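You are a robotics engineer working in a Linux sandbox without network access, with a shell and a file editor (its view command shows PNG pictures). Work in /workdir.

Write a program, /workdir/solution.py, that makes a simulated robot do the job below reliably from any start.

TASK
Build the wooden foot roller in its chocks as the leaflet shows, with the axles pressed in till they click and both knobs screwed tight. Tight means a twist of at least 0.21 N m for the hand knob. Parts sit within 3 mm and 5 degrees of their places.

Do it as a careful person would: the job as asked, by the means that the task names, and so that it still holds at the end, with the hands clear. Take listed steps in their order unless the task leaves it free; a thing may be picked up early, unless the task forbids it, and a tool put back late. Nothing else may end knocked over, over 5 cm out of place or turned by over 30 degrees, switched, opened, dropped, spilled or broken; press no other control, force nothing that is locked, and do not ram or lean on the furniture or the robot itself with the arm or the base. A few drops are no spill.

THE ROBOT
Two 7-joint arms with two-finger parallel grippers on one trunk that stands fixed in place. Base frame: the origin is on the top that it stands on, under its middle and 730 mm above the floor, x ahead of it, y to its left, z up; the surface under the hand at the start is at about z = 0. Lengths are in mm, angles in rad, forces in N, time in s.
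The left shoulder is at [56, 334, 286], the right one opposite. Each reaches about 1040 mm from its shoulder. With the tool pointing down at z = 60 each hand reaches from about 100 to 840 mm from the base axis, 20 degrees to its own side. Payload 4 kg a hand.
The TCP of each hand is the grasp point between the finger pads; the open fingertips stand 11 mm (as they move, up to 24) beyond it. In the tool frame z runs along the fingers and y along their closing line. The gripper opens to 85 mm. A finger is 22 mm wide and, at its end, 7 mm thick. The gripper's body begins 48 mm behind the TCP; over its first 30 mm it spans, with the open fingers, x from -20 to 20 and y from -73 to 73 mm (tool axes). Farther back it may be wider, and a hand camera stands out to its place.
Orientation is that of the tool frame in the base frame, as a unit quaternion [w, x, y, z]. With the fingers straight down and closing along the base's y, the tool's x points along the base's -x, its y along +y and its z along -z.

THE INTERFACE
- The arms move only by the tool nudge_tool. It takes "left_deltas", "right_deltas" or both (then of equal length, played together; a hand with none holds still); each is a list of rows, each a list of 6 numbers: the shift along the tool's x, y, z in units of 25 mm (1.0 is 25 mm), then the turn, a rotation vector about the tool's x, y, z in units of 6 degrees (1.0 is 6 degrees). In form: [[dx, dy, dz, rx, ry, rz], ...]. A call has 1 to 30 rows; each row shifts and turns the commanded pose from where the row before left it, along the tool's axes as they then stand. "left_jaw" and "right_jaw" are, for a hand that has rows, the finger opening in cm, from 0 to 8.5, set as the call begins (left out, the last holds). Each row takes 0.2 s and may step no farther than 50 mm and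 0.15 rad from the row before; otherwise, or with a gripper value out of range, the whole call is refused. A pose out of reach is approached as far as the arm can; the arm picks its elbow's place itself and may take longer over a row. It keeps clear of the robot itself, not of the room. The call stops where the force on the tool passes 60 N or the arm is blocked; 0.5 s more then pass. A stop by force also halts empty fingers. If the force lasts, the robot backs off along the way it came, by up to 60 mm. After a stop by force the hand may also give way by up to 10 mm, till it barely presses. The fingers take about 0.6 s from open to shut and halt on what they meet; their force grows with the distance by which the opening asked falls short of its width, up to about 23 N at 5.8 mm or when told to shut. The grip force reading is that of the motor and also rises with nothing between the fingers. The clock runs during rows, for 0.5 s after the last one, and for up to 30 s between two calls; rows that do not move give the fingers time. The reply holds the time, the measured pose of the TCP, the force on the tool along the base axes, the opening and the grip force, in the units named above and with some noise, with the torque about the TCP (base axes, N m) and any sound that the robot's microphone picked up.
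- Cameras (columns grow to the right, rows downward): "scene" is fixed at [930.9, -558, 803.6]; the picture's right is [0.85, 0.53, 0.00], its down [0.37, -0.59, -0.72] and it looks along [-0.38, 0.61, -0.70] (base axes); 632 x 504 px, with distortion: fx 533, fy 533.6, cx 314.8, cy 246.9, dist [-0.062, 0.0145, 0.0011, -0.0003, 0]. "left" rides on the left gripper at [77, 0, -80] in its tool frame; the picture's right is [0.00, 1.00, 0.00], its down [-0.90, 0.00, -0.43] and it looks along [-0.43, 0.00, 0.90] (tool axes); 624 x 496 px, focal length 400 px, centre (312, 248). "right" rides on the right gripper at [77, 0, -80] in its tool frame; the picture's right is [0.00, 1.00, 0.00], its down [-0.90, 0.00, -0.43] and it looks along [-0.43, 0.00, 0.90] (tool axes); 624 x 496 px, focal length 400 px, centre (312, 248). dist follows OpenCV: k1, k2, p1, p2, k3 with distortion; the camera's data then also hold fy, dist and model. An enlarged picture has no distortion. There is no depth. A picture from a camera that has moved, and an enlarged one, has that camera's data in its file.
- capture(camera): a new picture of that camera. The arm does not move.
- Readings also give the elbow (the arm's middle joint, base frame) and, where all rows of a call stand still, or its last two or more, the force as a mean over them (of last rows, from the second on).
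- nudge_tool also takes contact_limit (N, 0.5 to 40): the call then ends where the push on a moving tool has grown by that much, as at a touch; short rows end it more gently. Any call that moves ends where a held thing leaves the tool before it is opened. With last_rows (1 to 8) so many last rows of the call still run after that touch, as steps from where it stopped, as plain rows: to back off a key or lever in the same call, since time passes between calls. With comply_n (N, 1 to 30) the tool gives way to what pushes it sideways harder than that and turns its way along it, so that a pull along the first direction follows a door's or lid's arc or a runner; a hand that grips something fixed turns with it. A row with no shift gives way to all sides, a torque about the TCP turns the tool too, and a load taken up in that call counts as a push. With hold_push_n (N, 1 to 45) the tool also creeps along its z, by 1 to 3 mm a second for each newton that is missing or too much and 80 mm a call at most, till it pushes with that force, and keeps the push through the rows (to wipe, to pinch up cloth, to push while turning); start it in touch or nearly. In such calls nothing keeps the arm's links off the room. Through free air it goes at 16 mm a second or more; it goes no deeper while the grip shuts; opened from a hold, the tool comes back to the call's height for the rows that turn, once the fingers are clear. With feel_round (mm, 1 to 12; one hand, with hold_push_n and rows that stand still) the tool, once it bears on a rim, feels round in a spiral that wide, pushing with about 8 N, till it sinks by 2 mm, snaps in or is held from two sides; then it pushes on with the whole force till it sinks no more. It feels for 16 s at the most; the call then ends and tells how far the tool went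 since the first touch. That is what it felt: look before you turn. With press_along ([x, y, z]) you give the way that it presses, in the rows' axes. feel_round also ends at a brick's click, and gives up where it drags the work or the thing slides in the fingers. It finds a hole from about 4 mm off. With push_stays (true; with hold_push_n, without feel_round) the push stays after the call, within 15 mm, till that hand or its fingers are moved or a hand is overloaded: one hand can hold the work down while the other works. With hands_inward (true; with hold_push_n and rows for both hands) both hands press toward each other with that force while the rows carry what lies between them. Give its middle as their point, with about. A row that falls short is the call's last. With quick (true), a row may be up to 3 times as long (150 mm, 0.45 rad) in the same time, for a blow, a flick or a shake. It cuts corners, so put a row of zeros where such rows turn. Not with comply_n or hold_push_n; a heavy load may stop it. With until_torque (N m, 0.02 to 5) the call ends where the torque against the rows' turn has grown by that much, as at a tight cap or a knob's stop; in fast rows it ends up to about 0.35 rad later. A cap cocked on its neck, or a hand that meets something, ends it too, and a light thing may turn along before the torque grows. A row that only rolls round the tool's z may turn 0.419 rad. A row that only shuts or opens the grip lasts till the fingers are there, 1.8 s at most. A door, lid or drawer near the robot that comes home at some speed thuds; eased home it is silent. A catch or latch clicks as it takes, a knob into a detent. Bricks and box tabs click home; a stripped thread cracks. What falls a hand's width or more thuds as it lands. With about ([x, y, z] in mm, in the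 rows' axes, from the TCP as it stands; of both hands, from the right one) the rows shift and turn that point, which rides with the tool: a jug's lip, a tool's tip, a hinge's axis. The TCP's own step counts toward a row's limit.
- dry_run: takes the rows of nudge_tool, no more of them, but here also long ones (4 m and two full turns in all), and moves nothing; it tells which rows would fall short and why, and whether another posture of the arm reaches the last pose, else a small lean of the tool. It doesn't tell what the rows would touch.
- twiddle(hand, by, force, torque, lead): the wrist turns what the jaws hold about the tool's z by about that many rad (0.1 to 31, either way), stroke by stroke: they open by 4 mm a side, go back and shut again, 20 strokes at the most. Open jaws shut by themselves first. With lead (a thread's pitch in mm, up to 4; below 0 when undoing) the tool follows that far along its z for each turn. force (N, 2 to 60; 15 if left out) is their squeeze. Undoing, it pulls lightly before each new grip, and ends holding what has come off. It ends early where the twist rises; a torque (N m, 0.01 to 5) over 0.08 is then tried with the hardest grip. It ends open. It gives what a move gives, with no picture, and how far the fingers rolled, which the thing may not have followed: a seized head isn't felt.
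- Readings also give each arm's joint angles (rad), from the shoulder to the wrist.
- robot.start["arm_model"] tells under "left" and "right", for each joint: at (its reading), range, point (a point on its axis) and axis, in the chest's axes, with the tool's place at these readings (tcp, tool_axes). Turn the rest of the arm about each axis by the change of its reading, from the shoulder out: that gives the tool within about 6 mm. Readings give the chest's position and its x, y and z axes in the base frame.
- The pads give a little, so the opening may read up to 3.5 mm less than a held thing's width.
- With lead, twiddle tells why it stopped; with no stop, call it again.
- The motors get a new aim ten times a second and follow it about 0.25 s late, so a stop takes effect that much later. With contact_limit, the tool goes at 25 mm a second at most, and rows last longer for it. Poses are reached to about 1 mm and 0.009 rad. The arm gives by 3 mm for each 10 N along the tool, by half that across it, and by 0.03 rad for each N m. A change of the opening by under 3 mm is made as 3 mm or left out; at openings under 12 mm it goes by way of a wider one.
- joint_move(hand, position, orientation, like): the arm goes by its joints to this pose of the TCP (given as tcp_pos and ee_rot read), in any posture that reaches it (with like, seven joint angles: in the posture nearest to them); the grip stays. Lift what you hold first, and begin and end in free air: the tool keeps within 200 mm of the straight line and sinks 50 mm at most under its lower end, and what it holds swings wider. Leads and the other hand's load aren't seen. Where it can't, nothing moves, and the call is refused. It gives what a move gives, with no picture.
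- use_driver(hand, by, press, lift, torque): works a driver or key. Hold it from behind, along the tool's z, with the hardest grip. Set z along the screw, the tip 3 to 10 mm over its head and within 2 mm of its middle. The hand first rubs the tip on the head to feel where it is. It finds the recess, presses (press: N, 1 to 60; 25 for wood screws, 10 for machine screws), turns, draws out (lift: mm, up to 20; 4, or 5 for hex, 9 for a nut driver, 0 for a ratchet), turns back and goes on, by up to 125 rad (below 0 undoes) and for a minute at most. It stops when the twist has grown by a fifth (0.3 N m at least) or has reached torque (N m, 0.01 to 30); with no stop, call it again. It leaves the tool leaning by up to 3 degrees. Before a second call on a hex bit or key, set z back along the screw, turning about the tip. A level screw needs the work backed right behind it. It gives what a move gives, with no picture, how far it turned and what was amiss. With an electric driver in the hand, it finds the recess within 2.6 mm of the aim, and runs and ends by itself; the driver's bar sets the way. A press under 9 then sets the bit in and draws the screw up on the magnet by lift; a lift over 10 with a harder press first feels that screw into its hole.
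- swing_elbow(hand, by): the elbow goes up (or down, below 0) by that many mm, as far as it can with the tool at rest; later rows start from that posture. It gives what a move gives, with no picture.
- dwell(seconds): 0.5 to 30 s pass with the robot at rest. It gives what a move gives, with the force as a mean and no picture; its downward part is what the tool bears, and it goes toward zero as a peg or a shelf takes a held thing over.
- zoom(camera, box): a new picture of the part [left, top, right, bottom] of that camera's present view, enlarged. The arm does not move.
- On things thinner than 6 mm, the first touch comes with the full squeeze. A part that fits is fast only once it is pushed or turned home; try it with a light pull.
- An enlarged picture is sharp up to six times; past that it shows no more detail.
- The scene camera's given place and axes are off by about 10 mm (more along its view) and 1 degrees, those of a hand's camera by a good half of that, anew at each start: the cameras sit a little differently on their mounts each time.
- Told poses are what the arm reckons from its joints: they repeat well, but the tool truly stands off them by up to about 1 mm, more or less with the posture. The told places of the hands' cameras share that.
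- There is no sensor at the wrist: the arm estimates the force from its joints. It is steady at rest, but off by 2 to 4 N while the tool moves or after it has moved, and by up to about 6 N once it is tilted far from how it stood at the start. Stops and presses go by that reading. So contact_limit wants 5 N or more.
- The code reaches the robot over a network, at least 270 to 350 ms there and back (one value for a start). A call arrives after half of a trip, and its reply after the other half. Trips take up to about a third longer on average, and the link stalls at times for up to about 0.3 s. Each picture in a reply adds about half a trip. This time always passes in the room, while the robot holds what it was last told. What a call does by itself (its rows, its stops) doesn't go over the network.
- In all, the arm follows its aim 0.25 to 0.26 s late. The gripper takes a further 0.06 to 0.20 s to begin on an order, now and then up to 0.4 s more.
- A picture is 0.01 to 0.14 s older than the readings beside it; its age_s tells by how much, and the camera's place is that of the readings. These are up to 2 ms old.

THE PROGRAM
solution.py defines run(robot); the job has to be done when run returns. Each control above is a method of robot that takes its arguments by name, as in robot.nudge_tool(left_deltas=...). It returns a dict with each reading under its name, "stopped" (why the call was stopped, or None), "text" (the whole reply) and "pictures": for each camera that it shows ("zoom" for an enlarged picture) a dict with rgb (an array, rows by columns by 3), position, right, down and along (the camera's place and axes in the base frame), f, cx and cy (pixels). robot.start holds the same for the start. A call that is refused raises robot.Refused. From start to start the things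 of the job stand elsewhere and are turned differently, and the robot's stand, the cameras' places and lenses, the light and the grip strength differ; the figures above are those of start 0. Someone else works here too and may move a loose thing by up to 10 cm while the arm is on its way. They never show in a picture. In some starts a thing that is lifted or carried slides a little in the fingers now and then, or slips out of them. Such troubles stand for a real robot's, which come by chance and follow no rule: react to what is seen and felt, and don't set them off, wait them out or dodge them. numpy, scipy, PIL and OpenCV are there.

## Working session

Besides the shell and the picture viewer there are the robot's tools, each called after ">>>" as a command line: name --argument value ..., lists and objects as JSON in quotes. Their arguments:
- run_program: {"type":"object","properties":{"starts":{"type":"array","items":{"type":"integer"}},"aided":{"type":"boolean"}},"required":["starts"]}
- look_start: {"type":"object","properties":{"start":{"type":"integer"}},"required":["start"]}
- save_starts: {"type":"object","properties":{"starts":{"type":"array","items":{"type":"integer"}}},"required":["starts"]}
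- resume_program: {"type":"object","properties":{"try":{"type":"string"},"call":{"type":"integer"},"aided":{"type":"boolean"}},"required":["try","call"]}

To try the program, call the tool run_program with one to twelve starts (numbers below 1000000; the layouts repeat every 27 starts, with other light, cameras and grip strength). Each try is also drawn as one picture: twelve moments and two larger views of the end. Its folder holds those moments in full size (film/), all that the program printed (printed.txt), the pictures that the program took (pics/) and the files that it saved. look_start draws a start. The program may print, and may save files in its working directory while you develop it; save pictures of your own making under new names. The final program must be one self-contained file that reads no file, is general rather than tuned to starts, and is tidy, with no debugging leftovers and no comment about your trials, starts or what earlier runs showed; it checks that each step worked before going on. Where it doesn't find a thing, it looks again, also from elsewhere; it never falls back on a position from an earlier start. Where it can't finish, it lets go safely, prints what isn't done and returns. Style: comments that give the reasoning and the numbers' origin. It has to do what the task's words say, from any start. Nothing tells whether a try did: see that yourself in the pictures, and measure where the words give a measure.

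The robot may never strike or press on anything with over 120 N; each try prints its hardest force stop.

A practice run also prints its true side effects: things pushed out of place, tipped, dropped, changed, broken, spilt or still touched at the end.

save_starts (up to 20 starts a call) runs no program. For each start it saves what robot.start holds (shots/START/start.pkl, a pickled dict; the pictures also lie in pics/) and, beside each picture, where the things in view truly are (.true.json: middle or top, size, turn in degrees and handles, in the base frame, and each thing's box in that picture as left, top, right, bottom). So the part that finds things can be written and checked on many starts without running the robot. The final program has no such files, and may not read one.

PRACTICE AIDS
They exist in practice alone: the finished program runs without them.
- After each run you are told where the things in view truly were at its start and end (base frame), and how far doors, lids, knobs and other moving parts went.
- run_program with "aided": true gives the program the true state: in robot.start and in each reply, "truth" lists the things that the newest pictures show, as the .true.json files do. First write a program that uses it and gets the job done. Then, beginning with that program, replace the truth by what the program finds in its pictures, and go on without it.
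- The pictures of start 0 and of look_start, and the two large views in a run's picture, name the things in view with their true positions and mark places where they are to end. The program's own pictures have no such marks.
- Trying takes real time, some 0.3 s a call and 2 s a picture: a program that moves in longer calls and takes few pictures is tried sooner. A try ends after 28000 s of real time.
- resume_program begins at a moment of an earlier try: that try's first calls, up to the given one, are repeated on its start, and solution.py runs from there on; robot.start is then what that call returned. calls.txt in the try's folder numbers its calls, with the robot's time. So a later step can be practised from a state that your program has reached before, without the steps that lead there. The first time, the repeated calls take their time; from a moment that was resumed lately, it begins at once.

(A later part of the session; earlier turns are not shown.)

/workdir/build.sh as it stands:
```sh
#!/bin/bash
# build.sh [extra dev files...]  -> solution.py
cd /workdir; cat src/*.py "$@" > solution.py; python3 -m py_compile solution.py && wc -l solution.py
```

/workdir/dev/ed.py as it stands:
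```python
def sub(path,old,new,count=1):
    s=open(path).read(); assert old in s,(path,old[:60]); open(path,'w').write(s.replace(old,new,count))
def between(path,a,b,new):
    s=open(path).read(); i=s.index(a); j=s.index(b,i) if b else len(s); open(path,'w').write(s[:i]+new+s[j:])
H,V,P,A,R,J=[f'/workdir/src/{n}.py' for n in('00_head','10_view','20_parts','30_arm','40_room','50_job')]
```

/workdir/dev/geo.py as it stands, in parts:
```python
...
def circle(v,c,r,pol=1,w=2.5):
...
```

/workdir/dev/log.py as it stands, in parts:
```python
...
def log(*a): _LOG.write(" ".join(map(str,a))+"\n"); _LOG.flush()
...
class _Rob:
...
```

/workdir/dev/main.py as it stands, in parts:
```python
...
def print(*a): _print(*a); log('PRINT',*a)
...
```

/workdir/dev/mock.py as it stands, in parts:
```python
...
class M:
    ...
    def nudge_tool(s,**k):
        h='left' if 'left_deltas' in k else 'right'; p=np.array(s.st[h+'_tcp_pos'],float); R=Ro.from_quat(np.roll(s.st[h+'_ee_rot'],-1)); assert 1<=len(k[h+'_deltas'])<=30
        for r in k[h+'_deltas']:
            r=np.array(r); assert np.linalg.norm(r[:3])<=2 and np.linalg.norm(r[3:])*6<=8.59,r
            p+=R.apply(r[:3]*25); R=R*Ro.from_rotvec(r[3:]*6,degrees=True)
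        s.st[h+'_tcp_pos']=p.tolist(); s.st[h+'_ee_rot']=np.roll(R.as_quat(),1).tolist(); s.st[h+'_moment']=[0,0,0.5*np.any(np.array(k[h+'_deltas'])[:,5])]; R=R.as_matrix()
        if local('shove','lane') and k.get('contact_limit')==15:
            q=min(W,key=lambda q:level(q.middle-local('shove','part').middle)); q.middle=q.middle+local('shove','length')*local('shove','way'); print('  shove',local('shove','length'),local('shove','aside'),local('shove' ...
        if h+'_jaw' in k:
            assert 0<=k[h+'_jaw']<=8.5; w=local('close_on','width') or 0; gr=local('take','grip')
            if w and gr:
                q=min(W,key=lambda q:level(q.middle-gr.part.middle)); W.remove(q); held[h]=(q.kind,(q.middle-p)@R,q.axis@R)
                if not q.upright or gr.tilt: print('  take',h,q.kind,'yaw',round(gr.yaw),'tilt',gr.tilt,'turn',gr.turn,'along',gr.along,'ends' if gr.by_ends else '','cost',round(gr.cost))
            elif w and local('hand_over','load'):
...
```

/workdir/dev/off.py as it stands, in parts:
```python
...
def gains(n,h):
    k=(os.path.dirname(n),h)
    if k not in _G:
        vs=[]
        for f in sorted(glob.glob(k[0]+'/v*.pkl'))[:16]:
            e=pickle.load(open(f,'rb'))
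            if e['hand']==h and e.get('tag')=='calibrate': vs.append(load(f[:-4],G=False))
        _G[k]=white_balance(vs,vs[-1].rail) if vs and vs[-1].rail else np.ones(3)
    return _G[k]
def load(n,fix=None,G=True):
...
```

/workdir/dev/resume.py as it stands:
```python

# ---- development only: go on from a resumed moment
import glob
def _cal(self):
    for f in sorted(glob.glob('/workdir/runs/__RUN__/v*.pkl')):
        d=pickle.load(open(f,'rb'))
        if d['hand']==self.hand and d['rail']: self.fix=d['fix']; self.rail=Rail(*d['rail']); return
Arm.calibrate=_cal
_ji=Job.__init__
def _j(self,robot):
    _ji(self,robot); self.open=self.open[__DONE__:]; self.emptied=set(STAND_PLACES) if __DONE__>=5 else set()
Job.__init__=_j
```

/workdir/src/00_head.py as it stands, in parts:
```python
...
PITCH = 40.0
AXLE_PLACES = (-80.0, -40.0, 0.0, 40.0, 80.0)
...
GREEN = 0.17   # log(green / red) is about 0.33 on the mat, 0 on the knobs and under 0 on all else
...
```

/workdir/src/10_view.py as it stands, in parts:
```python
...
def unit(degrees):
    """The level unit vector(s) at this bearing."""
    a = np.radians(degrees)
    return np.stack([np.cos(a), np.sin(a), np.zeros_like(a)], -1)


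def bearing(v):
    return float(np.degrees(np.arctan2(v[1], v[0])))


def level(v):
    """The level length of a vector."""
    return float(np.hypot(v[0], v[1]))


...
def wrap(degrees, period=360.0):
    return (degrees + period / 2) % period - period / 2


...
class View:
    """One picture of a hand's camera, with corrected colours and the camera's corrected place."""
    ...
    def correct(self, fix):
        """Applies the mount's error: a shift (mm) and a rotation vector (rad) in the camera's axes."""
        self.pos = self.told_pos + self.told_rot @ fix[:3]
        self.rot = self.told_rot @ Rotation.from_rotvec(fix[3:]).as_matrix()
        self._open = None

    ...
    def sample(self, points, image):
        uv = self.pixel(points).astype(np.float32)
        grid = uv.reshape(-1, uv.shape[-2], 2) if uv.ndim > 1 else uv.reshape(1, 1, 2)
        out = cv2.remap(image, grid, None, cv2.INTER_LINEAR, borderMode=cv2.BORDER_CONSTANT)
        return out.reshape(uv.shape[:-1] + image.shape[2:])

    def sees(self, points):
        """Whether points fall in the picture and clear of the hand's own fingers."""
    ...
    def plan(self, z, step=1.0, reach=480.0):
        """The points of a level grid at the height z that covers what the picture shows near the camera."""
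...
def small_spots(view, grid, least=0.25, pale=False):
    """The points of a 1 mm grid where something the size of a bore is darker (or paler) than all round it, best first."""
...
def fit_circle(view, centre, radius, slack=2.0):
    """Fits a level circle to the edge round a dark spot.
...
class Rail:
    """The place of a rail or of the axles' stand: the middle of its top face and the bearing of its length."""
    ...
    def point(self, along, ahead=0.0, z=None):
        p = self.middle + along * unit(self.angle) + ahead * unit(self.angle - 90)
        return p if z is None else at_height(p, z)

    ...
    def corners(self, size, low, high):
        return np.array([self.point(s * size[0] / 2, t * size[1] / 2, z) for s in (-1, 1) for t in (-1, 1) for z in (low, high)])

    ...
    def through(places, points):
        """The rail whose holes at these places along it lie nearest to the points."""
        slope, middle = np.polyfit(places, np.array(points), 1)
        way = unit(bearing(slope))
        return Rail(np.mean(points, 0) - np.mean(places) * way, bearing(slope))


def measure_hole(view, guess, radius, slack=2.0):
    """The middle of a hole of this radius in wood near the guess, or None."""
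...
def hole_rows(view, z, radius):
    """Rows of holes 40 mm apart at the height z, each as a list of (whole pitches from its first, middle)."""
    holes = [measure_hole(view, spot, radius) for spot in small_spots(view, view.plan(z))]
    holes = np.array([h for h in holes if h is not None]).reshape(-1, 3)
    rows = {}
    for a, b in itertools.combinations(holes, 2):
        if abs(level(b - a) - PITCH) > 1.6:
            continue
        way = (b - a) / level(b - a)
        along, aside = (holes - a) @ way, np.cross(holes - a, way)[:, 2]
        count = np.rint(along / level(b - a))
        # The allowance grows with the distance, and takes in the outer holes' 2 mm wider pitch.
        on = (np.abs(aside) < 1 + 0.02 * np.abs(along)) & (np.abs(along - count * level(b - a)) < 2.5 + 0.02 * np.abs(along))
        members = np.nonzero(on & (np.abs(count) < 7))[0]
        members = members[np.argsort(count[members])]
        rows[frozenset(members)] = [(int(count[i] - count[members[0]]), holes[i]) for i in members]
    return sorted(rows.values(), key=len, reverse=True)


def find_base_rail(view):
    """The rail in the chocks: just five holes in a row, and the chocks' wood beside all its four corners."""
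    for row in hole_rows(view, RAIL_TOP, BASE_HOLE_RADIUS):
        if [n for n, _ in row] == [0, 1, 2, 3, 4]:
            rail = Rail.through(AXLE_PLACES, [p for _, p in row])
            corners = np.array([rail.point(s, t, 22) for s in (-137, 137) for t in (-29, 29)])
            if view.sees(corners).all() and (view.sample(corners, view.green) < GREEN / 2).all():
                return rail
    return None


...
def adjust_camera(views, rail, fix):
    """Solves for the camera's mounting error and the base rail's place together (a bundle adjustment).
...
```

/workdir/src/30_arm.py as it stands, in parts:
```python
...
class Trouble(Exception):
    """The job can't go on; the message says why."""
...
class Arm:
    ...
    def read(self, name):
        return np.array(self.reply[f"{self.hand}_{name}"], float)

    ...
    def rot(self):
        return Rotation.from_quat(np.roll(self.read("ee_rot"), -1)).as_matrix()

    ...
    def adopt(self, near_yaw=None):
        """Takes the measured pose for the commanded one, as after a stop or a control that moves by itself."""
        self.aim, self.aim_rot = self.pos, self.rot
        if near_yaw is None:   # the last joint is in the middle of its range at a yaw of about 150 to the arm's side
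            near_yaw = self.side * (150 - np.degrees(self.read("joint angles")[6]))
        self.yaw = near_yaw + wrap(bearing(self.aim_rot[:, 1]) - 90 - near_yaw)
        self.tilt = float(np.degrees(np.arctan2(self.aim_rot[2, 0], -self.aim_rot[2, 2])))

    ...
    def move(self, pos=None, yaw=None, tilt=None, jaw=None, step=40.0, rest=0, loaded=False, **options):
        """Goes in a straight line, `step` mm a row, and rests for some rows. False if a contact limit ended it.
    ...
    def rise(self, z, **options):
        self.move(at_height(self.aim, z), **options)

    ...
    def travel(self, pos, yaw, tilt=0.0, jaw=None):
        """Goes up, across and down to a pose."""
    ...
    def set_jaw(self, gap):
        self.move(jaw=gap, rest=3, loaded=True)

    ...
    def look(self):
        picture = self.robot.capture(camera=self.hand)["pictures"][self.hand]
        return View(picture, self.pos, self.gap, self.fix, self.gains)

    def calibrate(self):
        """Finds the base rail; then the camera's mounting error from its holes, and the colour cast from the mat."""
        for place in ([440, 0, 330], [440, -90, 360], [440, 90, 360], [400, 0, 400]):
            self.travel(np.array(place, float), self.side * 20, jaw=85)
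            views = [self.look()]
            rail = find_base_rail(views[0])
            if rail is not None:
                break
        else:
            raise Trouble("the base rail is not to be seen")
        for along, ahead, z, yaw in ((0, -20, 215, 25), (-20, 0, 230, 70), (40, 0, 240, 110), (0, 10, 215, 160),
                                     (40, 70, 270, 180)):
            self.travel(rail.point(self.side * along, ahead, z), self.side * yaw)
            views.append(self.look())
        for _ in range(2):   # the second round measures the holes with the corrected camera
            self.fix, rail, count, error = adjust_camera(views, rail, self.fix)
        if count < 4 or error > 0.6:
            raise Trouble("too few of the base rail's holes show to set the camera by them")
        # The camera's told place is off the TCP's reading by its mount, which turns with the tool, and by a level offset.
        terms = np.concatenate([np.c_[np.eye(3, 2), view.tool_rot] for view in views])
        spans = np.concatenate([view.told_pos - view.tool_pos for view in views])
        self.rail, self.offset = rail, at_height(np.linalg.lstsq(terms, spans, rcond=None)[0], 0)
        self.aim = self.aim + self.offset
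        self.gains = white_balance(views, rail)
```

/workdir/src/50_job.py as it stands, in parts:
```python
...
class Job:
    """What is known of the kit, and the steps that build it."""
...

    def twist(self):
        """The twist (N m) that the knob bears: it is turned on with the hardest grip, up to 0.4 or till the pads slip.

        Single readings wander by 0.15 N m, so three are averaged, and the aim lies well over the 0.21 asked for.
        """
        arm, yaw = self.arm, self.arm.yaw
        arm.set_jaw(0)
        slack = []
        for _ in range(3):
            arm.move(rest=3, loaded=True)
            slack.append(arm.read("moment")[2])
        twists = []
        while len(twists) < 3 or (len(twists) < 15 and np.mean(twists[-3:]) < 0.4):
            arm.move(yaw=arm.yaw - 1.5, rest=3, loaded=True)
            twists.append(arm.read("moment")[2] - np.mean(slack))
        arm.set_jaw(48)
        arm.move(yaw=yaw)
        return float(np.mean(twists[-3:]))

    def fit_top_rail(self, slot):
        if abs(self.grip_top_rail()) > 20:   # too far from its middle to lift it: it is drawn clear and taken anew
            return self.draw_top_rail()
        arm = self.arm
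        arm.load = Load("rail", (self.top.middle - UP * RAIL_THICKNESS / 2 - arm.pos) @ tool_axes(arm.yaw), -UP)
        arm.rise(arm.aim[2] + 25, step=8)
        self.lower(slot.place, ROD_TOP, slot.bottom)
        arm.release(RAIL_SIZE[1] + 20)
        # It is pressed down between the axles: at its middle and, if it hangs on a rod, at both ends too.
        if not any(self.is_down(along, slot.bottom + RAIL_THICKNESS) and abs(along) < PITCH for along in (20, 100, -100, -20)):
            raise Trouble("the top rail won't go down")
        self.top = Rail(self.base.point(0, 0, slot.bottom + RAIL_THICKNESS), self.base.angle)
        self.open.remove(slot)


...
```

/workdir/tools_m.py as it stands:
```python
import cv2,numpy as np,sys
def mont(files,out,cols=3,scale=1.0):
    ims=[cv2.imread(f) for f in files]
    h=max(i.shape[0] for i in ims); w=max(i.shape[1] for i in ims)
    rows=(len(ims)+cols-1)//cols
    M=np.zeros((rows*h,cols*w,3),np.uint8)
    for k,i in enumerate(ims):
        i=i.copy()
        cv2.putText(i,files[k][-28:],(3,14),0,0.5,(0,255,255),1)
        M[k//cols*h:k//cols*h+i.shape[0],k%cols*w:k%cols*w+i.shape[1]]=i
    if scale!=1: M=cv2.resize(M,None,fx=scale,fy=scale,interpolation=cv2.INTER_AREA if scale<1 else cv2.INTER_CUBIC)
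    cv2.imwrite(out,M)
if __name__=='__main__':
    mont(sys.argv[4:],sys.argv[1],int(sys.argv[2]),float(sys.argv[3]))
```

View /workdir/tmp/o.png

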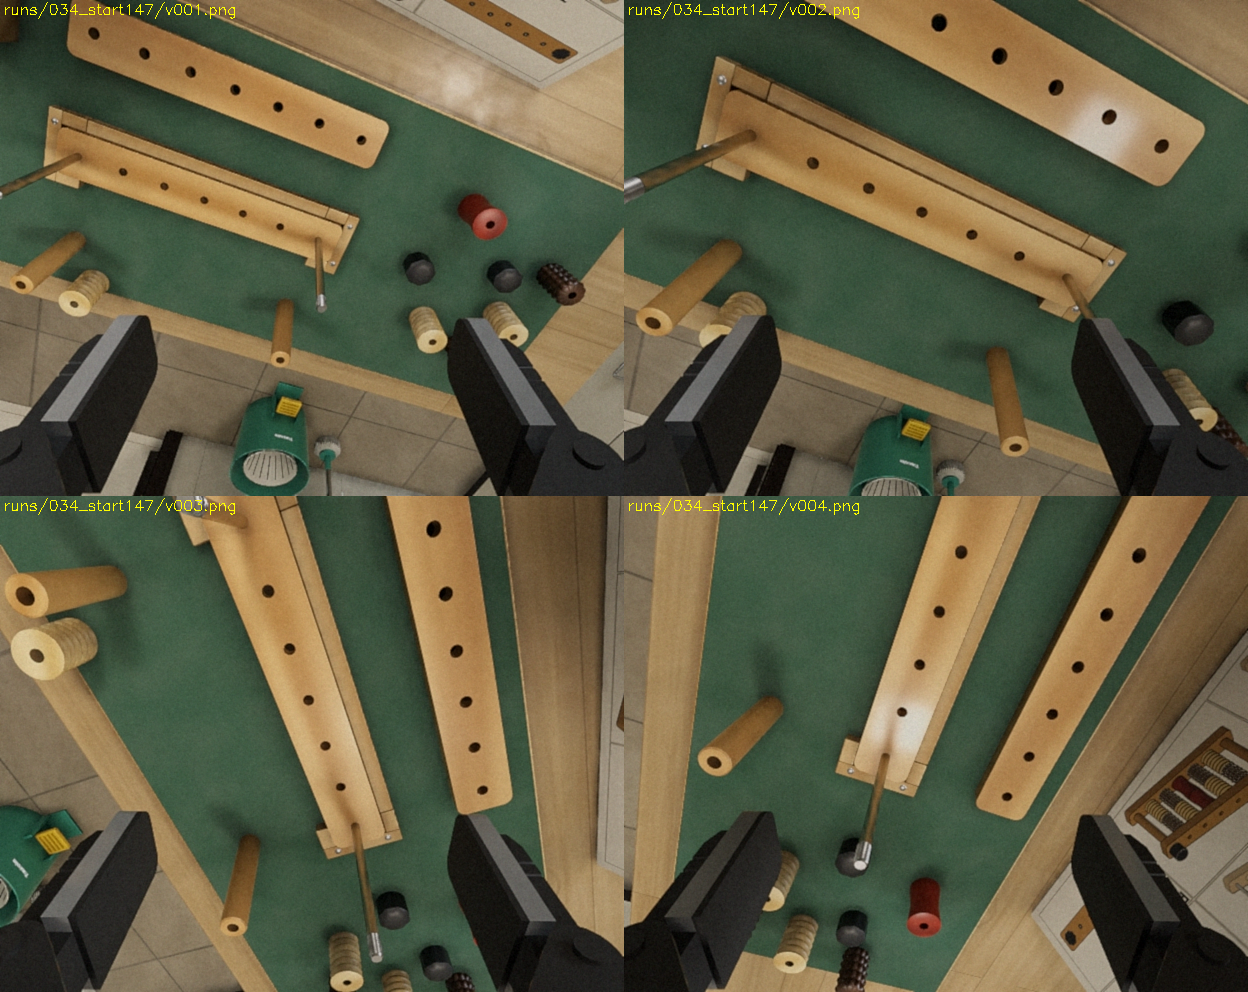

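```bash
cd /workdir && R=runs/034_start147; python3 tools_m.py tmp/o.png 2 1 $R/v007.png $R/v008.png $R/v009.png $R/v010.png; cat > tmp/b.py <<'E'
import sys; sys.path.insert(0,'dev')
from off import *
for i in (7,8,9,10):
    d=pickle.load(open(f'runs/034_start147/v{i:03d}.pkl','rb')); d['rgb']=cv2.imread(f'runs/034_start147/v{i:03d}.png')[...,::-1]; st=d['state']
    v=View(d,np.array(st['right_tcp_pos']),85,np.zeros(6),np.ones(3)); print(i)
    for s in small_spots(v,v.plan(28)):
        if abs(s[0]-533)<20 and abs(s[1]+75)<110:
            m,f,sh=fit_circle(v,s,4.0); ring=v.sample(m+6*unit(np.arange(0,360,30)),v.red); core=v.sample(m+1.6*unit(np.arange(0,360,60)),v.red)
            print('  ',m.round(1),round(f,2),round(sh,2),round(core.mean()/np.median(ring),2),measure_hole(v,s,4.0) is not None)
    print([[n for n,_ in r] for r in hole_rows(v,28,4.0)])
E
python3 tmp/b.py; grep -h '## twist' runs/03[2-4]*/log.txt | awk '{printf "%.2f ",$3}'
```

```text
7
   [545.6   3.5  28. ] 4.16 1.0 0.29 True
   [ 545.2 -122.3   28. ] 4.21 1.0 0.33 True
   [ 545.1 -164.3   28. ] 4.18 1.0 0.34 True
   [545.3 -38.5  28. ] 4.19 1.0 0.37 True
   [545.3 -80.4  28. ] 4.28 1.0 0.39 True
[]
8
   [545.4 -34.4  28. ] 4.21 1.0 0.29 True
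   [ 545.1 -118.    28. ] 4.17 1.0 0.3 True
   [545.6   7.3  28. ] 4.22 1.0 0.31 True
   [545.4 -76.2  28. ] 4.22 1.0 0.34 True
   [ 545.  -159.7   28. ] 4.2 1.0 0.32 True
[[0, 1, 2, 3, 4, 5, 6]]
9
   [ 544.8 -168.    28. ] 4.17 1.0 0.3 True
   [ 5.452e+02 -5.000e-01  2.800e+01] 4.19 1.0 0.31 True
   [ 545.  -126.1   28. ] 4.2 1.0 0.34 True
   [545.  -84.2  28. ] 4.21 1.0 0.35 True
   [545.1 -42.3  28. ] 4.22 1.0 0.35 True
[]
10
   [546.7 -80.   28. ] 4.13 1.0 0.31 True
   [ 546.5 -163.5   28. ] 4.12 1.0 0.31 True
   [ 546.6 -121.7   28. ] 4.07 1.0 0.31 True
   [547.    3.3  28. ] 4.19 1.0 0.35 True
   [546.9 -38.3  28. ] 4.1 1.0 0.37 True
[[0, 1, 2, 3, 4, 5, 6]]
```

View /workdir/tmp/o.png

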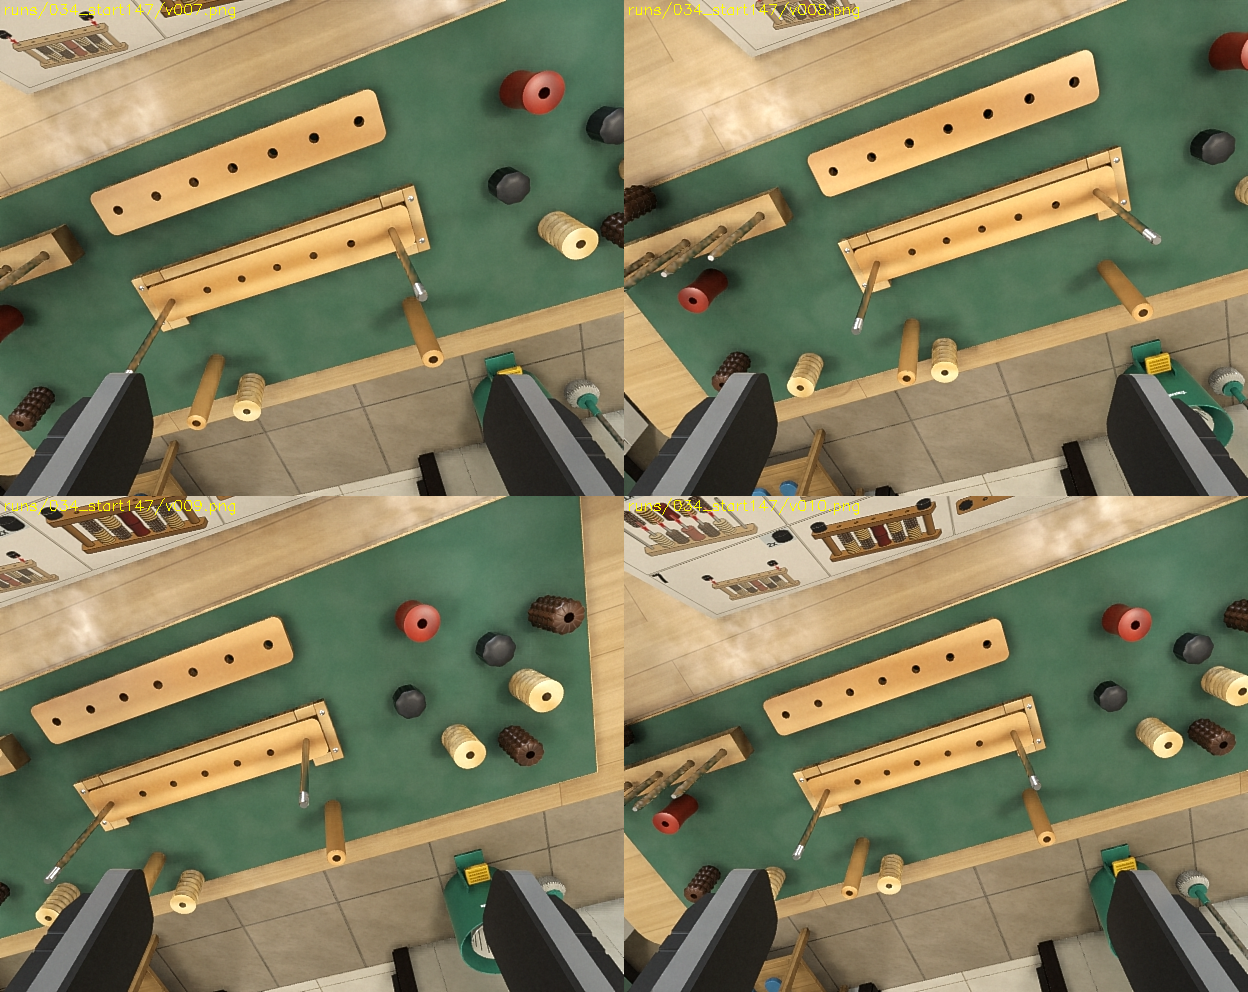

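```bash
cd /workdir && cat > tmp/b.py <<'E'
import re,glob,pickle,numpy as np
for f in sorted(glob.glob('runs/03[2-4]*/log.txt')):
    Y=[]
    for l in open(f):
        if ' twist<g<screw_knob' in l and 'set_jaw' not in l: Y.append((float(re.search(r'\] y(\S+)',l).group(1)),float(re.search(r'gap (\S+)',l).group(1))))
        if '## twist' in l:
            y=np.array(Y[:-1]); lag=(y[3:,0]-y[2,0]+1.5*np.arange(1,len(y)-2)); print(f[5:17],'%.2f'%float(l.split()[2]),' '.join('%.1f'%x for x in lag),'| gap',y[2,1],y[-1,1]); Y=[]
F={}
for d in sorted(glob.glob('runs/0[1-3]*_start*')):
    for p in sorted(glob.glob(d+'/v02*.pkl'))+sorted(glob.glob(d+'/v01[3-9].pkl')):
        e=pickle.load(open(p,'rb'))
        if e.get('rail'): F[d.split('start')[1],e['hand']]=e['fix']
F=np.array(list(F.values())); F[:,3:]=np.degrees(F[:,3:]); print(len(F),F.mean(0).round(2),F.std(0).round(2),np.abs(F).max(0).round(2))
E
python3 tmp/b.py; grep -n twiddle runs/034_start137/calls.txt; cat dev/mkr.sh dev/e21.py
```

```text
032_start111 0.40 0.8 0.8 1.0 | gap 31.1 31.1
032_start111 0.42 0.2 0.2 0.2 0.3 0.4 0.7 0.6 0.9 | gap 31.1 31.1
032_start115 0.41 0.5 0.3 0.4 0.3 0.7 0.8 0.9 1.2 | gap 31.7 31.2
032_start115 0.43 0.8 0.9 0.9 | gap 31.7 31.7
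032_start117 0.46 0.6 0.6 0.6 0.6 0.5 0.3 0.7 0.0 0.4 0.8 0.7 1.1 0.8 1.0 | gap 32.0 30.8
032_start117 0.51 0.6 0.6 0.5 | gap 32.0 32.0
032_start119 0.12 0.5 0.5 0.4 0.7 0.4 0.4 0.3 0.2 0.2 0.3 0.0 0.3 0.3 -0.1 0.3 | gap 30.7 32.0
032_start119 0.27 0.5 0.3 1.0 0.8 0.8 0.8 0.8 0.7 0.7 0.6 0.6 0.6 0.6 0.3 0.7 | gap 31.2 32.0
032_start119 0.43 0.2 0.5 0.5 0.7 0.8 0.7 | gap 31.2 31.2
032_start119 0.41 0.5 0.3 0.4 0.2 0.3 0.2 0.4 0.3 0.8 0.7 0.9 | gap 32.0 31.2
032_start122 0.47 0.1 0.0 0.4 0.6 0.7 | gap 31.7 30.7
032_start122 0.43 0.6 0.7 0.9 1.0 1.0 | gap 31.4 31.4
032_start127 0.41 0.8 0.7 0.5 0.5 0.5 0.5 0.2 0.2 0.6 0.2 0.4 0.6 0.8 0.9 1.2 | gap 32.0 31.1
032_start127 0.52 0.9 1.0 0.9 | gap 32.0 32.0
032_start128 0.41 0.7 0.4 0.4 0.4 0.5 0.5 0.3 0.0 0.2 0.4 0.8 1.1 0.7 | gap 31.8 31.1
032_start128 0.41 0.9 1.2 1.1 | gap 31.5 31.5
032_start133 0.49 0.5 0.6 0.6 0.6 0.5 0.4 0.3 0.6 0.6 1.0 | gap 31.8 30.7
032_start133 0.43 0.8 0.7 1.1 0.7 | gap 30.7 30.7
033_start111 0.43 0.7 0.9 1.0 0.8 | gap 31.7 31.7
033_start111 0.40 0.4 0.4 0.5 0.9 | gap 31.7 31.1
033_start115 0.54 0.6 0.8 0.7 | gap 31.2 30.7
033_start115 0.48 0.8 1.2 1.0 | gap 31.7 31.7
033_start127 0.42 0.9 0.7 0.8 0.8 0.7 0.6 0.3 0.5 0.2 0.2 0.6 0.6 | gap 32.0 30.8
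033_start127 0.44 0.9 0.6 0.5 0.5 0.5 0.2 0.2 0.6 0.3 0.5 0.6 0.8 0.7 0.8 | gap 32.0 30.8
034_start136 0.49 0.4 0.6 0.4 0.2 0.4 0.6 0.7 0.8 0.9 0.9 | gap 31.9 31.1
034_start136 0.51 0.7 0.8 0.9 | gap 31.1 31.1
034_start137 0.07 0.9 0.9 0.9 0.7 0.9 0.8 0.7 0.6 0.4 0.6 0.4 0.6 0.5 0.5 0.3 | gap 30.7 31.7
034_start137 0.17 0.7 0.7 0.9 0.9 0.8 0.9 0.6 0.8 0.8 0.7 0.3 0.7 0.7 0.4 0.1 | gap 30.7 31.7
034_start137 0.21 0.6 1.0 1.0 1.0 1.1 1.0 0.8 0.8 0.8 0.7 0.8 0.5 0.7 0.7 0.4 | gap 31.2 32.0
034_start137 0.12 0.2 0.5 0.4 0.5 0.6 0.5 0.5 0.6 0.5 0.3 0.4 0.5 0.2 0.2 0.3 | gap 31.2 32.0
034_start140 0.40 0.3 0.9 0.8 0.9 | gap 31.2 31.2
034_start140 0.41 0.3 0.5 0.1 0.1 0.7 0.6 0.8 1.0 | gap 31.6 31.2
034_start141 0.49 0.7 0.9 1.0 | gap 31.6 31.6
034_start141 0.58 0.8 1.0 1.2 | gap 30.7 30.7
034_start143 0.42 0.4 0.4 0.4 0.4 0.6 0.8 1.0 0.8 | gap 31.7 31.2
034_start143 0.37 0.5 0.6 0.8 0.2 0.6 0.5 0.4 0.1 0.4 0.3 0.2 0.4 0.7 0.6 0.7 | gap 32.0 31.2
034_start145 0.45 0.7 0.6 0.4 | gap 31.2 31.6
034_start145 0.02 0.7 0.9 0.8 0.5 0.7 0.7 0.8 0.3 0.7 0.7 0.5 0.5 0.3 0.6 0.3 | gap 31.2 31.6
034_start145 0.09 1.4 1.0 1.0 1.0 1.1 1.0 0.6 1.0 0.5 0.7 0.6 0.6 0.6 0.8 0.5 | gap 31.2 31.6
034_start145 0.40 0.8 0.9 0.7 | gap 30.8 31.2
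034_start148 0.27 0.8 0.9 0.6 0.7 0.6 0.4 0.6 0.5 0.5 0.4 0.0 0.2 0.4 0.6 0.8 | gap 32.0 30.8
034_start148 0.51 1.0 0.7 0.9 | gap 31.6 32.0
034_start148 0.53 0.9 1.1 0.9 | gap 31.6 31.6
108 [-0.01  0.17 -0.37 -0.06  0.06  0.03] [3.36 3.93 7.5  0.34 0.34 0.36] [10.83 12.25 20.35  0.89  0.93  1.24]
383:383 873.2 s twiddle
385:385 940.9 s twiddle
387:387 989.4 s twiddle
410:410 1040.2 s twiddle
433:433 1089.0 s twiddle
456:456 1138.2 s twiddle
# mkr.sh RUN steps_done "PLAN" [seed] [extra files] -> dev build that resumes
cd /workdir; sed "s/__PLAN__/$3/; s/default_rng(int(/default_rng(${4:-0}+int(/" dev/inject.py > tmp/inj.py; sed "s/__RUN__/$1/; s/__DONE__/$2/g" dev/resume.py > tmp/res.py; ./build.sh dev/log.py dev/main.py tmp/inj.py tmp/res.py "${@:5}"

def run(robot):
    job=Job(_Rob(robot))
    for a in job.arms: a.go_home()
    arm=job.arms[0]
    arm.travel(np.array([660.,-30,330]),45,jaw=0); print(arm.touches(np.array([660.,-30,152]),5),arm.pos)
    print([(arm.touches(arm.aim+[-50,50,0],20),arm.pos.round(),arm.read("ft_force")) for _ in range(4)]); arm.move(arm.aim+[10,-10,0],loaded=True); arm.rise(360,loaded=True); arm.go_home(); robot.capture(camera='scene')
```

```bash
cd /workdir && cat > dev/e22.py <<'E'

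def run(robot):
    job=Job(_Rob(robot)); arm=job.arms[0]; arm.adopt(90)
    def step(d):
        arm.move(yaw=arm.yaw+d,rest=3,loaded=True); return arm.read('moment')[2],wrap(bearing(arm.rot[:,1])-90-arm.yaw),arm.gap
    def show(t,S):
        S=np.array(S); print(t,'M',' '.join('%.2f'%x for x in S[:,0])); print(t,'L',' '.join('%.1f'%x for x in S[:,1]),'gap',S[0,2],S[-1,2])
    for rep in range(3):
        arm.move(yaw=96); show('open',[step(-1.5) for _ in range(6)])
        arm.set_jaw(0); show('shut',[step(0) for _ in range(3)]); show('turn',[step(-1.5) for _ in range(22)])
        arm.set_jaw(48); show('free',[step(0) for _ in range(3)])
    arm.move(yaw=90); arm.set_jaw(0); show('shut',[step(0) for _ in range(3)]); show('undo',[step(1.0) for _ in range(30)]); show('redo',[step(-1.5) for _ in range(26)])
    arm.set_jaw(48); arm.rise(300)
E
./build.sh dev/log.py dev/e22.py; sed -n 386,390p runs/034_start137/calls.txt
```

```text
1840 solution.py
386 945.6 s nudge_tool
387 989.4 s twiddle
388 992.3 s nudge_tool
389 994.0 s nudge_tool
390 995.7 s nudge_tool
```

>>> resume_program --try "034_start137" --call 388 --aided true

```text
start 137: the program ran to its end; ended at 1291 s after 174 calls; force stops 0; side effects: none; picture: runs/035_start137/film.png
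truly, at the start (base frame, mm): ribbed roller middle [631.0, 44.0, 35.0], turned -170.0 degrees; studded roller middle [579.0, 248.0, 35.0], turned -64.0 degrees; waisted roller middle [608.0, 372.0, 35.0], turned -143.0 degrees; studded roller middle [545.0, -177.0, 35.0], turned 137.0 degrees; ribbed roller middle [449.0, 406.0, 35.0], turned -177.0 degrees; studded roller middle [677.0, -290.0, 35.0], turned -97.0 degrees; ribbed roller middle [620.0, -305.0, 35.0], turned -152.0 degrees; waisted roller middle [558.0, -239.0, 35.0], turned 117.0 degrees; ribbed roller middle [633.0, 234.0, 35.0], turned 123.0 degrees; studded roller middle [539.0, 357.0, 35.0], turned 72.0 degrees; spacer middle [633.0, -95.0, 59.0], turned 90.0 degrees; spacer middle [633.0, 145.0, 59.0], turned 90.0 degrees; side rail with holes middle [423.0, 25.0, 20.0], turned 90.0 degrees; axle middle [438.0, -365.0, 76.0], turned 90.0 degrees; axle middle [438.0, -320.0, 76.0], turned 90.0 degrees; axle middle [438.0, -275.0, 76.0], turned 90.0 degrees
truly, at the end (base frame, mm): ribbed roller middle [533.0, -15.0, 97.0], turned -168.0 degrees; studded roller middle [534.0, 105.0, 97.0], turned -104.0 degrees; waisted roller middle [532.0, 25.0, 51.0], turned -137.0 degrees; studded roller middle [533.0, -55.0, 97.0], turned 136.0 degrees; ribbed roller middle [533.0, 105.0, 51.0], turned -172.0 degrees; studded roller middle [533.0, -15.0, 51.0], turned -89.0 degrees; ribbed roller middle [533.0, -56.0, 51.0], turned -116.0 degrees; waisted roller middle [532.0, 25.0, 97.0], turned 140.0 degrees; ribbed roller middle [534.0, 65.0, 97.0], turned 124.0 degrees; studded roller middle [533.0, 65.0, 51.0], turned 97.0 degrees; spacer middle [532.0, -97.0, 75.0], turned 90.0 degrees; spacer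 middle [533.0, 146.0, 75.0], turned 90.0 degrees; side rail with holes middle [533.0, 25.0, 130.0], turned 90.0 degrees; hand knob middle [497.0, 244.0, 24.0], turned -64.0 degrees; hand knob middle [533.0, 147.0, 150.0], turned 162.0 degrees; side rail with rods middle [533.0, 25.0, 83.0], turned 90.0 degrees
open M 0.04 0.09 -0.08 -0.16 0.10 0.19
open L 0.2 0.2 0.3 0.3 0.0 0.1 gap 48.4 48.4
shut M 0.23 0.23 0.25
shut L 0.2 0.2 0.2 gap 31.2 31.2
turn M 0.53 0.44 0.33 0.32 0.42 0.32 0.37 0.44 0.33 0.25 0.16 0.32 0.30 0.23 0.09 0.17 0.32 0.44 0.50 0.54 0.53 0.46
turn L 0.9 0.6 0.7 0.7 0.5 0.6 0.6 0.5 0.4 0.6 0.5 0.2 0.5 0.3 0.3 0.2 0.3 0.7 0.8 0.8 0.8 0.9 gap 31.2 31.2
free M -0.02 -0.01 -0.02
free L -0.1 -0.1 -0.1 gap 48.9 48.9
open M 0.08 0.14 0.11 0.35 0.25 0.00
open L 0.1 0.1 -0.2 0.2 0.2 -0.1 gap 48.4 48.4
shut M 0.06 0.08 0.07
shut L 0.0 0.0 0.0 gap 31.2 31.2
turn M 0.49 0.50 0.40 0.51 0.39 0.39 0.47 0.45 0.32 0.39 0.35 0.15 0.38 0.37 0.42 0.09 0.21 0.29 0.39 0.44 0.68 0.61
turn L 0.8 0.6 0.7 0.5 0.5 0.4 0.4 0.4 0.2 0.4 0.2 0.5 0.3 0.3 0.3 0.0 0.1 0.3 0.4 0.5 0.4 0.6 gap 31.2 31.2
free M 0.17 0.19 0.17
free L 0.0 0.0 0.0 gap 48.4 48.4
open M 0.07 0.23 0.17 0.06 0.08 0.05
open L -0.0 -0.0 0.3 0.2 -0.2 -0.2 gap 48.4 48.4
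shut M 0.10 0.06 0.13
shut L -0.2 -0.1 -0.1 gap 30.7 30.7
turn M 0.50 0.40 0.48 0.38 0.36 0.31 0.35 0.19 0.20 0.35 0.25 0.35 0.32 0.37 0.23 0.12 0.04 0.13 0.15 0.21 0.47 0.40
turn L 0.7 0.7 0.9 0.8 0.3 0.6 0.4 0.4 0.3 0.2 0.5 0.4 0.2 0.5 0.3 0.1 0.3 0.1 0.3 0.4 0.4 0.7 gap 31.2 31.2
free M 0.02 0.01 0.01
free L -0.3 -0.3 -0.3 gap 48.4 48.4
shut M 0.12 0.12 0.14
shut L -0.1 -0.1 -0.1 gap 31.2 31.2
undo M -0.32 -0.26 -0.16 -0.15 -0.17 -0.32 -0.24 -0.11 -0.11 -0.13 -0.10 -0.05 0.10 0.03 -0.07 -0.05 0.06 0.08 -0.02 -0.07 0.03 -0.02 -0.04 0.03 0.06 0.08 0.10 0.02 -0.07 -0.09
undo L -0.7 -0.9 -0.7 -0.9 -0.7 -0.7 -0.5 -0.6 -0.5 -0.5 -0.6 -0.6 -0.7 -0.5 -0.5 -0.3 -0.3 -0.8 -0.6 -0.3 -0.6 -0.2 -0.4 -0.4 -0.3 -0.4 -0.3 -0.5 -0.5 -0.7 gap 31.2 30.7
redo M 0.54 0.56 0.46 0.41 0.35 0.33 0.36 0.43 0.36 0.39 0.40 0.40 0.26 0.39 0.36 0.22 0.31 0.26 0.20 0.32 0.49 0.45 0.46 0.43 0.46 0.43
redo L 0.6 0.7 0.5 0.7 0.5 0.5 0.3 0.6 0.6 0.5 0.7 0.6 0.4 0.3 0.4 0.2 0.1 0.2 -0.0 0.2 0.5 0.5 0.5 0.6 0.7 0.5 gap 30.7 31.7
```

```bash
cd /workdir && cat > tmp/p.py <<'E'
from ed import *
between(J,'    def twist(self):','    def fit_top_rail','''    def twist(self):
        """The twist (N m) that the knob bears: it is turned on with the hardest grip, up to 0.4 or till the pads slip.

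        They bite best where they lie flat on the knob, so they go over a whole facet of 30 degrees. The twist is taken
        both from the torque reading and from how far the wrist gives. Each wanders by 0.1 N m from step to step, so
        several steps are averaged, and the aim lies well over the 0.21 asked for.
        """
        arm, yaw = self.arm, self.arm.yaw

        def step():
            arm.move(yaw=arm.yaw - 1.5, rest=3, loaded=True)
            give = np.radians(wrap(bearing(arm.rot[:, 1]) - 90 - arm.yaw))
            return (arm.read("moment")[2] + give / 0.03) / 2   # the arm gives by 0.03 rad for each N m

        slack = np.mean([step() for _ in range(6)])
        arm.set_jaw(0)
        twists, greatest = [], 0.0
        while len(twists) < 22 and greatest < 0.4:
            twists.append(step() - slack)
            greatest = max(greatest, sum(twists[-3:]) / 3)
        arm.set_jaw(48)
        arm.move(yaw=yaw)
        return greatest

''')
sub(V,'''        if abs(level(b - a) - PITCH) > 1.6:
''','''        if abs(level(b - a) - PITCH) > 4:   # a camera that isn't set yet may be 30 mm off along its view
''')
between(A,'    def calibrate(self):',"        # The camera's told place is off",'''    def circle(self, views, rail):
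        """Adds views of the base rail from all round and sets the camera by its holes; gives the rail, if that worked."""
        for along, ahead, z, yaw in ((0, -20, 215, 25), (-20, 0, 230, 70), (40, 0, 240, 110), (0, 10, 215, 160),
                                     (40, 70, 270, 180)):
            self.fix, rail = adjust_camera(views, rail, self.fix)[:2]   # so that the next view's holes are told apart
            self.travel(rail.point(self.side * along, ahead, z), self.side * yaw)
            views.append(self.look())
        self.fix, rail, count, error = adjust_camera(views, rail, self.fix)
        return rail if count >= 4 and error < 0.6 else None

    def calibrate(self):
        """Finds the base rail; then the camera's mounting error from its holes, and the colour cast from the mat."""
        for place in ([440, 0, 330], [440, -90, 360], [440, 90, 360], [400, 0, 400]):
            self.fix = np.zeros(6)
            self.travel(np.array(place, float), self.side * 20, jaw=85)
            views = [self.look()]
            rail = find_base_rail(views[0])
            rail = rail and self.circle(views, rail)
            if rail is not None:
                break
        else:
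            raise Trouble("the base rail's holes are not to be seen")
''')
sub('/workdir/dev/mock.py',"0.5*np.any(np.array(k[h+'_deltas'])[:,5])","0.9*(s.st[h+'_finger_gap']<40)*np.any(np.array(k[h+'_deltas'])[:,5])")
sub('/workdir/dev/off.py',"e.get('tag')=='calibrate'","e.get('tag') in('calibrate','circle')")
E
PYTHONPATH=dev python3 tmp/p.py; cat > tmp/cal.py <<'E'
import sys; sys.path.insert(0,'dev')
from off import *
part=int(sys.argv[1]); rng=np.random.default_rng(part); seen=set(); D=[]
for d in sorted(glob.glob('runs/0[2-3]*_start*'),reverse=True):
    st=d.split('start')[1]
    if st not in seen and os.path.exists(d+'/v013.pkl') and 'PIC v001 calibrate' in open(d+'/log.txt').read(): seen.add(st); D.append(d)
for d in D[part::2]:
    for h in('left','right'):
        vs=[load(f'{d}/v{i:03d}',G=False) for i in range(1,14) if (e:=pickle.load(open(f'{d}/v{i:03d}.pkl','rb')))['hand']==h and e['tag']=='calibrate'][-6:]
        true=vs[0].rail; fix0=np.array([e for e in (pickle.load(open(f,'rb')) for f in sorted(glob.glob(d+'/v*.pkl'))[:40]) if e['hand']==h and e['rail']][0]['fix'])
        want=rng.normal(0,1,6)*[3.6,3.6,7.5,.006,.006,.006]*2   # twice the usual spread
        W=[]
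        for v in vs:
            v.correct(fix0); R=v.rot@Rotation.from_rotvec(-want[3:]).as_matrix(); p=v.pos-R@want[:3]
            W.append(View({**v.d,'position':p,'right':R[:,0],'down':R[:,1],'along':R[:,2]},v.tool_pos,v.gap,np.zeros(6),np.ones(3)))
        rail=find_base_rail(W[0]); fix=np.zeros(6)
        if rail is None: print(d,h,'NOT FOUND',want[:3].round()); continue
        for k in range(1,7): fix,rail,count,err=adjust_camera(W[:k],rail,fix)
        print(d[5:],h[0],want[:3].round(),count,'%.2f'%err,'rail %.2f'%level(rail.middle-true.middle),'fix %.2f'%np.abs(fix[:3]-want[:3]).max(),flush=True)
E
(OMP_NUM_THREADS=1 timeout 500 python3 tmp/cal.py 0 > tmp/c0.txt 2>&1 & OMP_NUM_THREADS=1 timeout 500 python3 tmp/cal.py 1 > tmp/c1.txt 2>&1; wait); cat tmp/c0.txt tmp/c1.txt > tmp/c.txt; wc -l < tmp/c.txt; grep -v ' rail ' tmp/c.txt; grep ' rail ' tmp/c.txt | awk '{print $(NF-5)}' | sort | uniq -c; for k in 4 2 0; do grep ' rail ' tmp/c.txt | awk -v k=$k '{print $(NF-k), $0}' | sort -n | tail -3; done
```

```text
88
runs/029_start86 right NOT FOUND [ 5. -5. 21.]
runs/034_start137 left NOT FOUND [-20. -14.  -3.]
runs/033_start111 right NOT FOUND [ 6. -8. 14.]
runs/025_start62 right NOT FOUND [-5.  2. 11.]
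      1 5
     83 6
0.18 029_start81 l [6. 6. 1.] 6 0.18 rail 0.01 fix 0.04
0.19 029_start84 r [  0.   0. -11.] 6 0.19 rail 0.00 fix 0.04
0.22 025_start80 r [  0.  -8. -16.] 6 0.22 rail 0.00 fix 0.05
0.01 034_start136 r [10.  6.  4.] 6 0.10 rail 0.01 fix 0.09
0.01 034_start137 r [15. -8. -6.] 6 0.10 rail 0.01 fix 0.02
0.06 025_start58 r [  4.  -1. -22.] 5 0.17 rail 0.06 fix 0.38
0.09 034_start136 r [10.  6.  4.] 6 0.10 rail 0.01 fix 0.09
0.10 029_start87 r [-1.  5. 18.] 6 0.13 rail 0.01 fix 0.10
0.38 025_start58 r [  4.  -1. -22.] 5 0.17 rail 0.06 fix 0.38
```

```bash
cd /workdir && cat > tmp/b.py <<'E'
import sys; sys.path.insert(0,'dev')
from off import *
for d,h,w in (('runs/029_start86','right',[5,-5,21]),('runs/034_start137','left',[-20,-14,-3]),('runs/033_start111','right',[6,-8,14]),('runs/025_start62','right',[-5,2,11])):
    vs=[load(f'{d}/v{i:03d}',G=False) for i in range(1,14) if (e:=pickle.load(open(f'{d}/v{i:03d}.pkl','rb')))['hand']==h and e['tag']=='calibrate']
    v=vs[-6]; true=v.rail; fix0=np.array([e for e in (pickle.load(open(f,'rb')) for f in sorted(glob.glob(d+'/v*.pkl'))[:40]) if e['hand']==h and e['rail']][0]['fix'])
    v.correct(fix0); W=View({**v.d,'position':v.pos-v.rot@w,'right':v.rot[:,0],'down':v.rot[:,1],'along':v.rot[:,2]},v.tool_pos,v.gap,np.zeros(6),np.ones(3))
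    print(d,v.name,len(vs),true.middle.round(),find_base_rail(W) is not None)
    for row in hole_rows(W,28,4.0):
        print('  ',[n for n,_ in row],row[0][1].round(),row[-1][1].round())
        if len(row)==5:
            rail=Rail.through(AXLE_PLACES,[p for _,p in row]); c=np.array([rail.point(s,t,22) for s in(-137,137) for t in(-29,29)]); print('     ',W.sees(c),W.sample(c,W.green).round(2))
E
python3 tmp/b.py
```

```text
runs/029_start86 runs/029_start86/v007 6 [483. -76.  28.] True
   [0, 1, 2, 3, 4, 5, 6] [ 367. -214.   28.] [368.  44.  28.]
   [0, 1, 2, 3, 4] [ 484. -170.   28.] [484.  -0.  28.]
      [ True  True  True  True] [-0.26 -0.22 -0.22 -0.22]
runs/034_start137 runs/034_start137/v001 6 [533.  24.  28.] False
   [0, 1, 2, 3, 4, 5, 6] [430. -75.  28.] [429. 171.  28.]
   [0, 1, 2, 3, 4] [540. 129.  28.] [540. -32.  28.]
      [ True  True  True False] [-0.12 -0.11 -0.12 -0.1 ]
   [0, 1, 2, 3] [429.  48.  28.] [430. -75.  28.]
   [0, 1, 2, 3] [429.  48.  28.] [429. 171.  28.]
runs/033_start111 runs/033_start111/v007 6 [533. -75.  28.] False
   [0, 1, 2, 3, 4, 5, 6] [ 400. -240.   28.] [437.  11.  28.]
   [0, 1, 2, 3, 4] [ 539. -169.   28.] [538.  -3.  28.]
      [ True False  True  True] [-0.22 -0.18 -0.21 -0.17]
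   [0, 1, 2, 3] [437.  11.  28.] [ 419. -114.   28.]
   [0, 1, 2, 3] [ 400. -240.   28.] [ 419. -114.   28.]
runs/025_start62 runs/025_start62/v008 6 [ 533. -125.   28.] False
   [0, 1, 2, 3, 4, 5, 6] [ 420. -247.   28.] [420.   3.  28.]
   [0, 1, 2, 3, 4, 5] [533. -40.  28.] [ 533. -247.   28.]
   [0, 1, 2, 3] [420.   3.  28.] [ 420. -122.   28.]
   [0, 1, 2, 3] [ 420. -122.   28.] [ 420. -247.   28.]
   [0, 1, 2] [ 533. -163.   28.] [ 533. -247.   28.]
```

```bash
cd /workdir && cat > tmp/p.py <<'E'
from ed import *
sub(V,'''            if view.sees(corners).all() and (view.sample(corners, view.green) < GREEN / 2).all():
''','''            seen = view.sees(corners)
            if seen.sum() >= 3 and (view.sample(corners, view.green)[seen] < GREEN / 2).all():
''')
sub(V,'''"""The rail in the chocks: just five holes in a row, and the chocks' wood beside all its four corners."""''',
'''"""The rail in the chocks: just five holes in a row, and the chocks' wood beside its corners; a finger may hide one."""''')
sub(A,'''([440, 0, 330], [440, -90, 360], [440, 90, 360], [400, 0, 400]):''','''([440, 0, 330], [440, -90, 360], [440, 90, 360], [400, 0, 400], [500, -150, 340], [500, 150, 340]):''')
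E
PYTHONPATH=dev python3 tmp/p.py; awk 'length>120 {print FILENAME":"FNR": "length}' src/*.py | wc -l; awk 'length>128 {print FILENAME":"FNR": "$0}' src/*.py
```

```text
40
src/10_view.py:176:         return np.array([self.point(s * size[0] / 2, t * size[1] / 2, z) for s in (-1, 1) for t in (-1, 1) for z in (low, high)])
src/20_parts.py:249:     weights = np.clip((length / 2 - np.abs(along)) / step + 0.5, 0, 1) * np.clip((width / 2 - np.abs(across)) / step + 0.5, 0, 1)
src/20_parts.py:386:         doubts = sum(level(place - part.middle) < 25 for place in doubted) + 2 * (not ground.base.covers(part.middle, MAT_SIZE, 50))
src/50_job.py:115:                 self.parts += lying_parts(views, self.ground(), kind, self.round_things(), count, [place for place, _ in self.failed])
src/50_job.py:151:                 grip.cost += grip.flaw + 0.03 * abs(grip.yaw - arm.side * 90) + 0.1 * (abs(grip.tilt) + abs(grip.tilt + grip.turn))
src/50_job.py:249:                 if room[i] > 35 and all(any(arm.reaches(at_height(spots[i], 200)) for arm in arms) for arms in (takers, [self.arm]))]
src/50_job.py:293:         giver.travel(giver.rail.point(giver.side * 30, -60, 330), *((giver.side * 90, 45) if load.axis[0] > 0 else (giver.side * 270, -45)))
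src/50_job.py:317:                 if not self.base.covers(part.middle, MAT_SIZE) or min(wall.beside(part.middle + part.extent(way) * way) for wall in walls) < 1:
src/50_job.py:334:                 if all(arm.reaches(p + 50 * UP, yaw, tilt) and np.isfinite(crowding(self.base, blocks, p, yaw, tilt, 0)) for p in lane):
```

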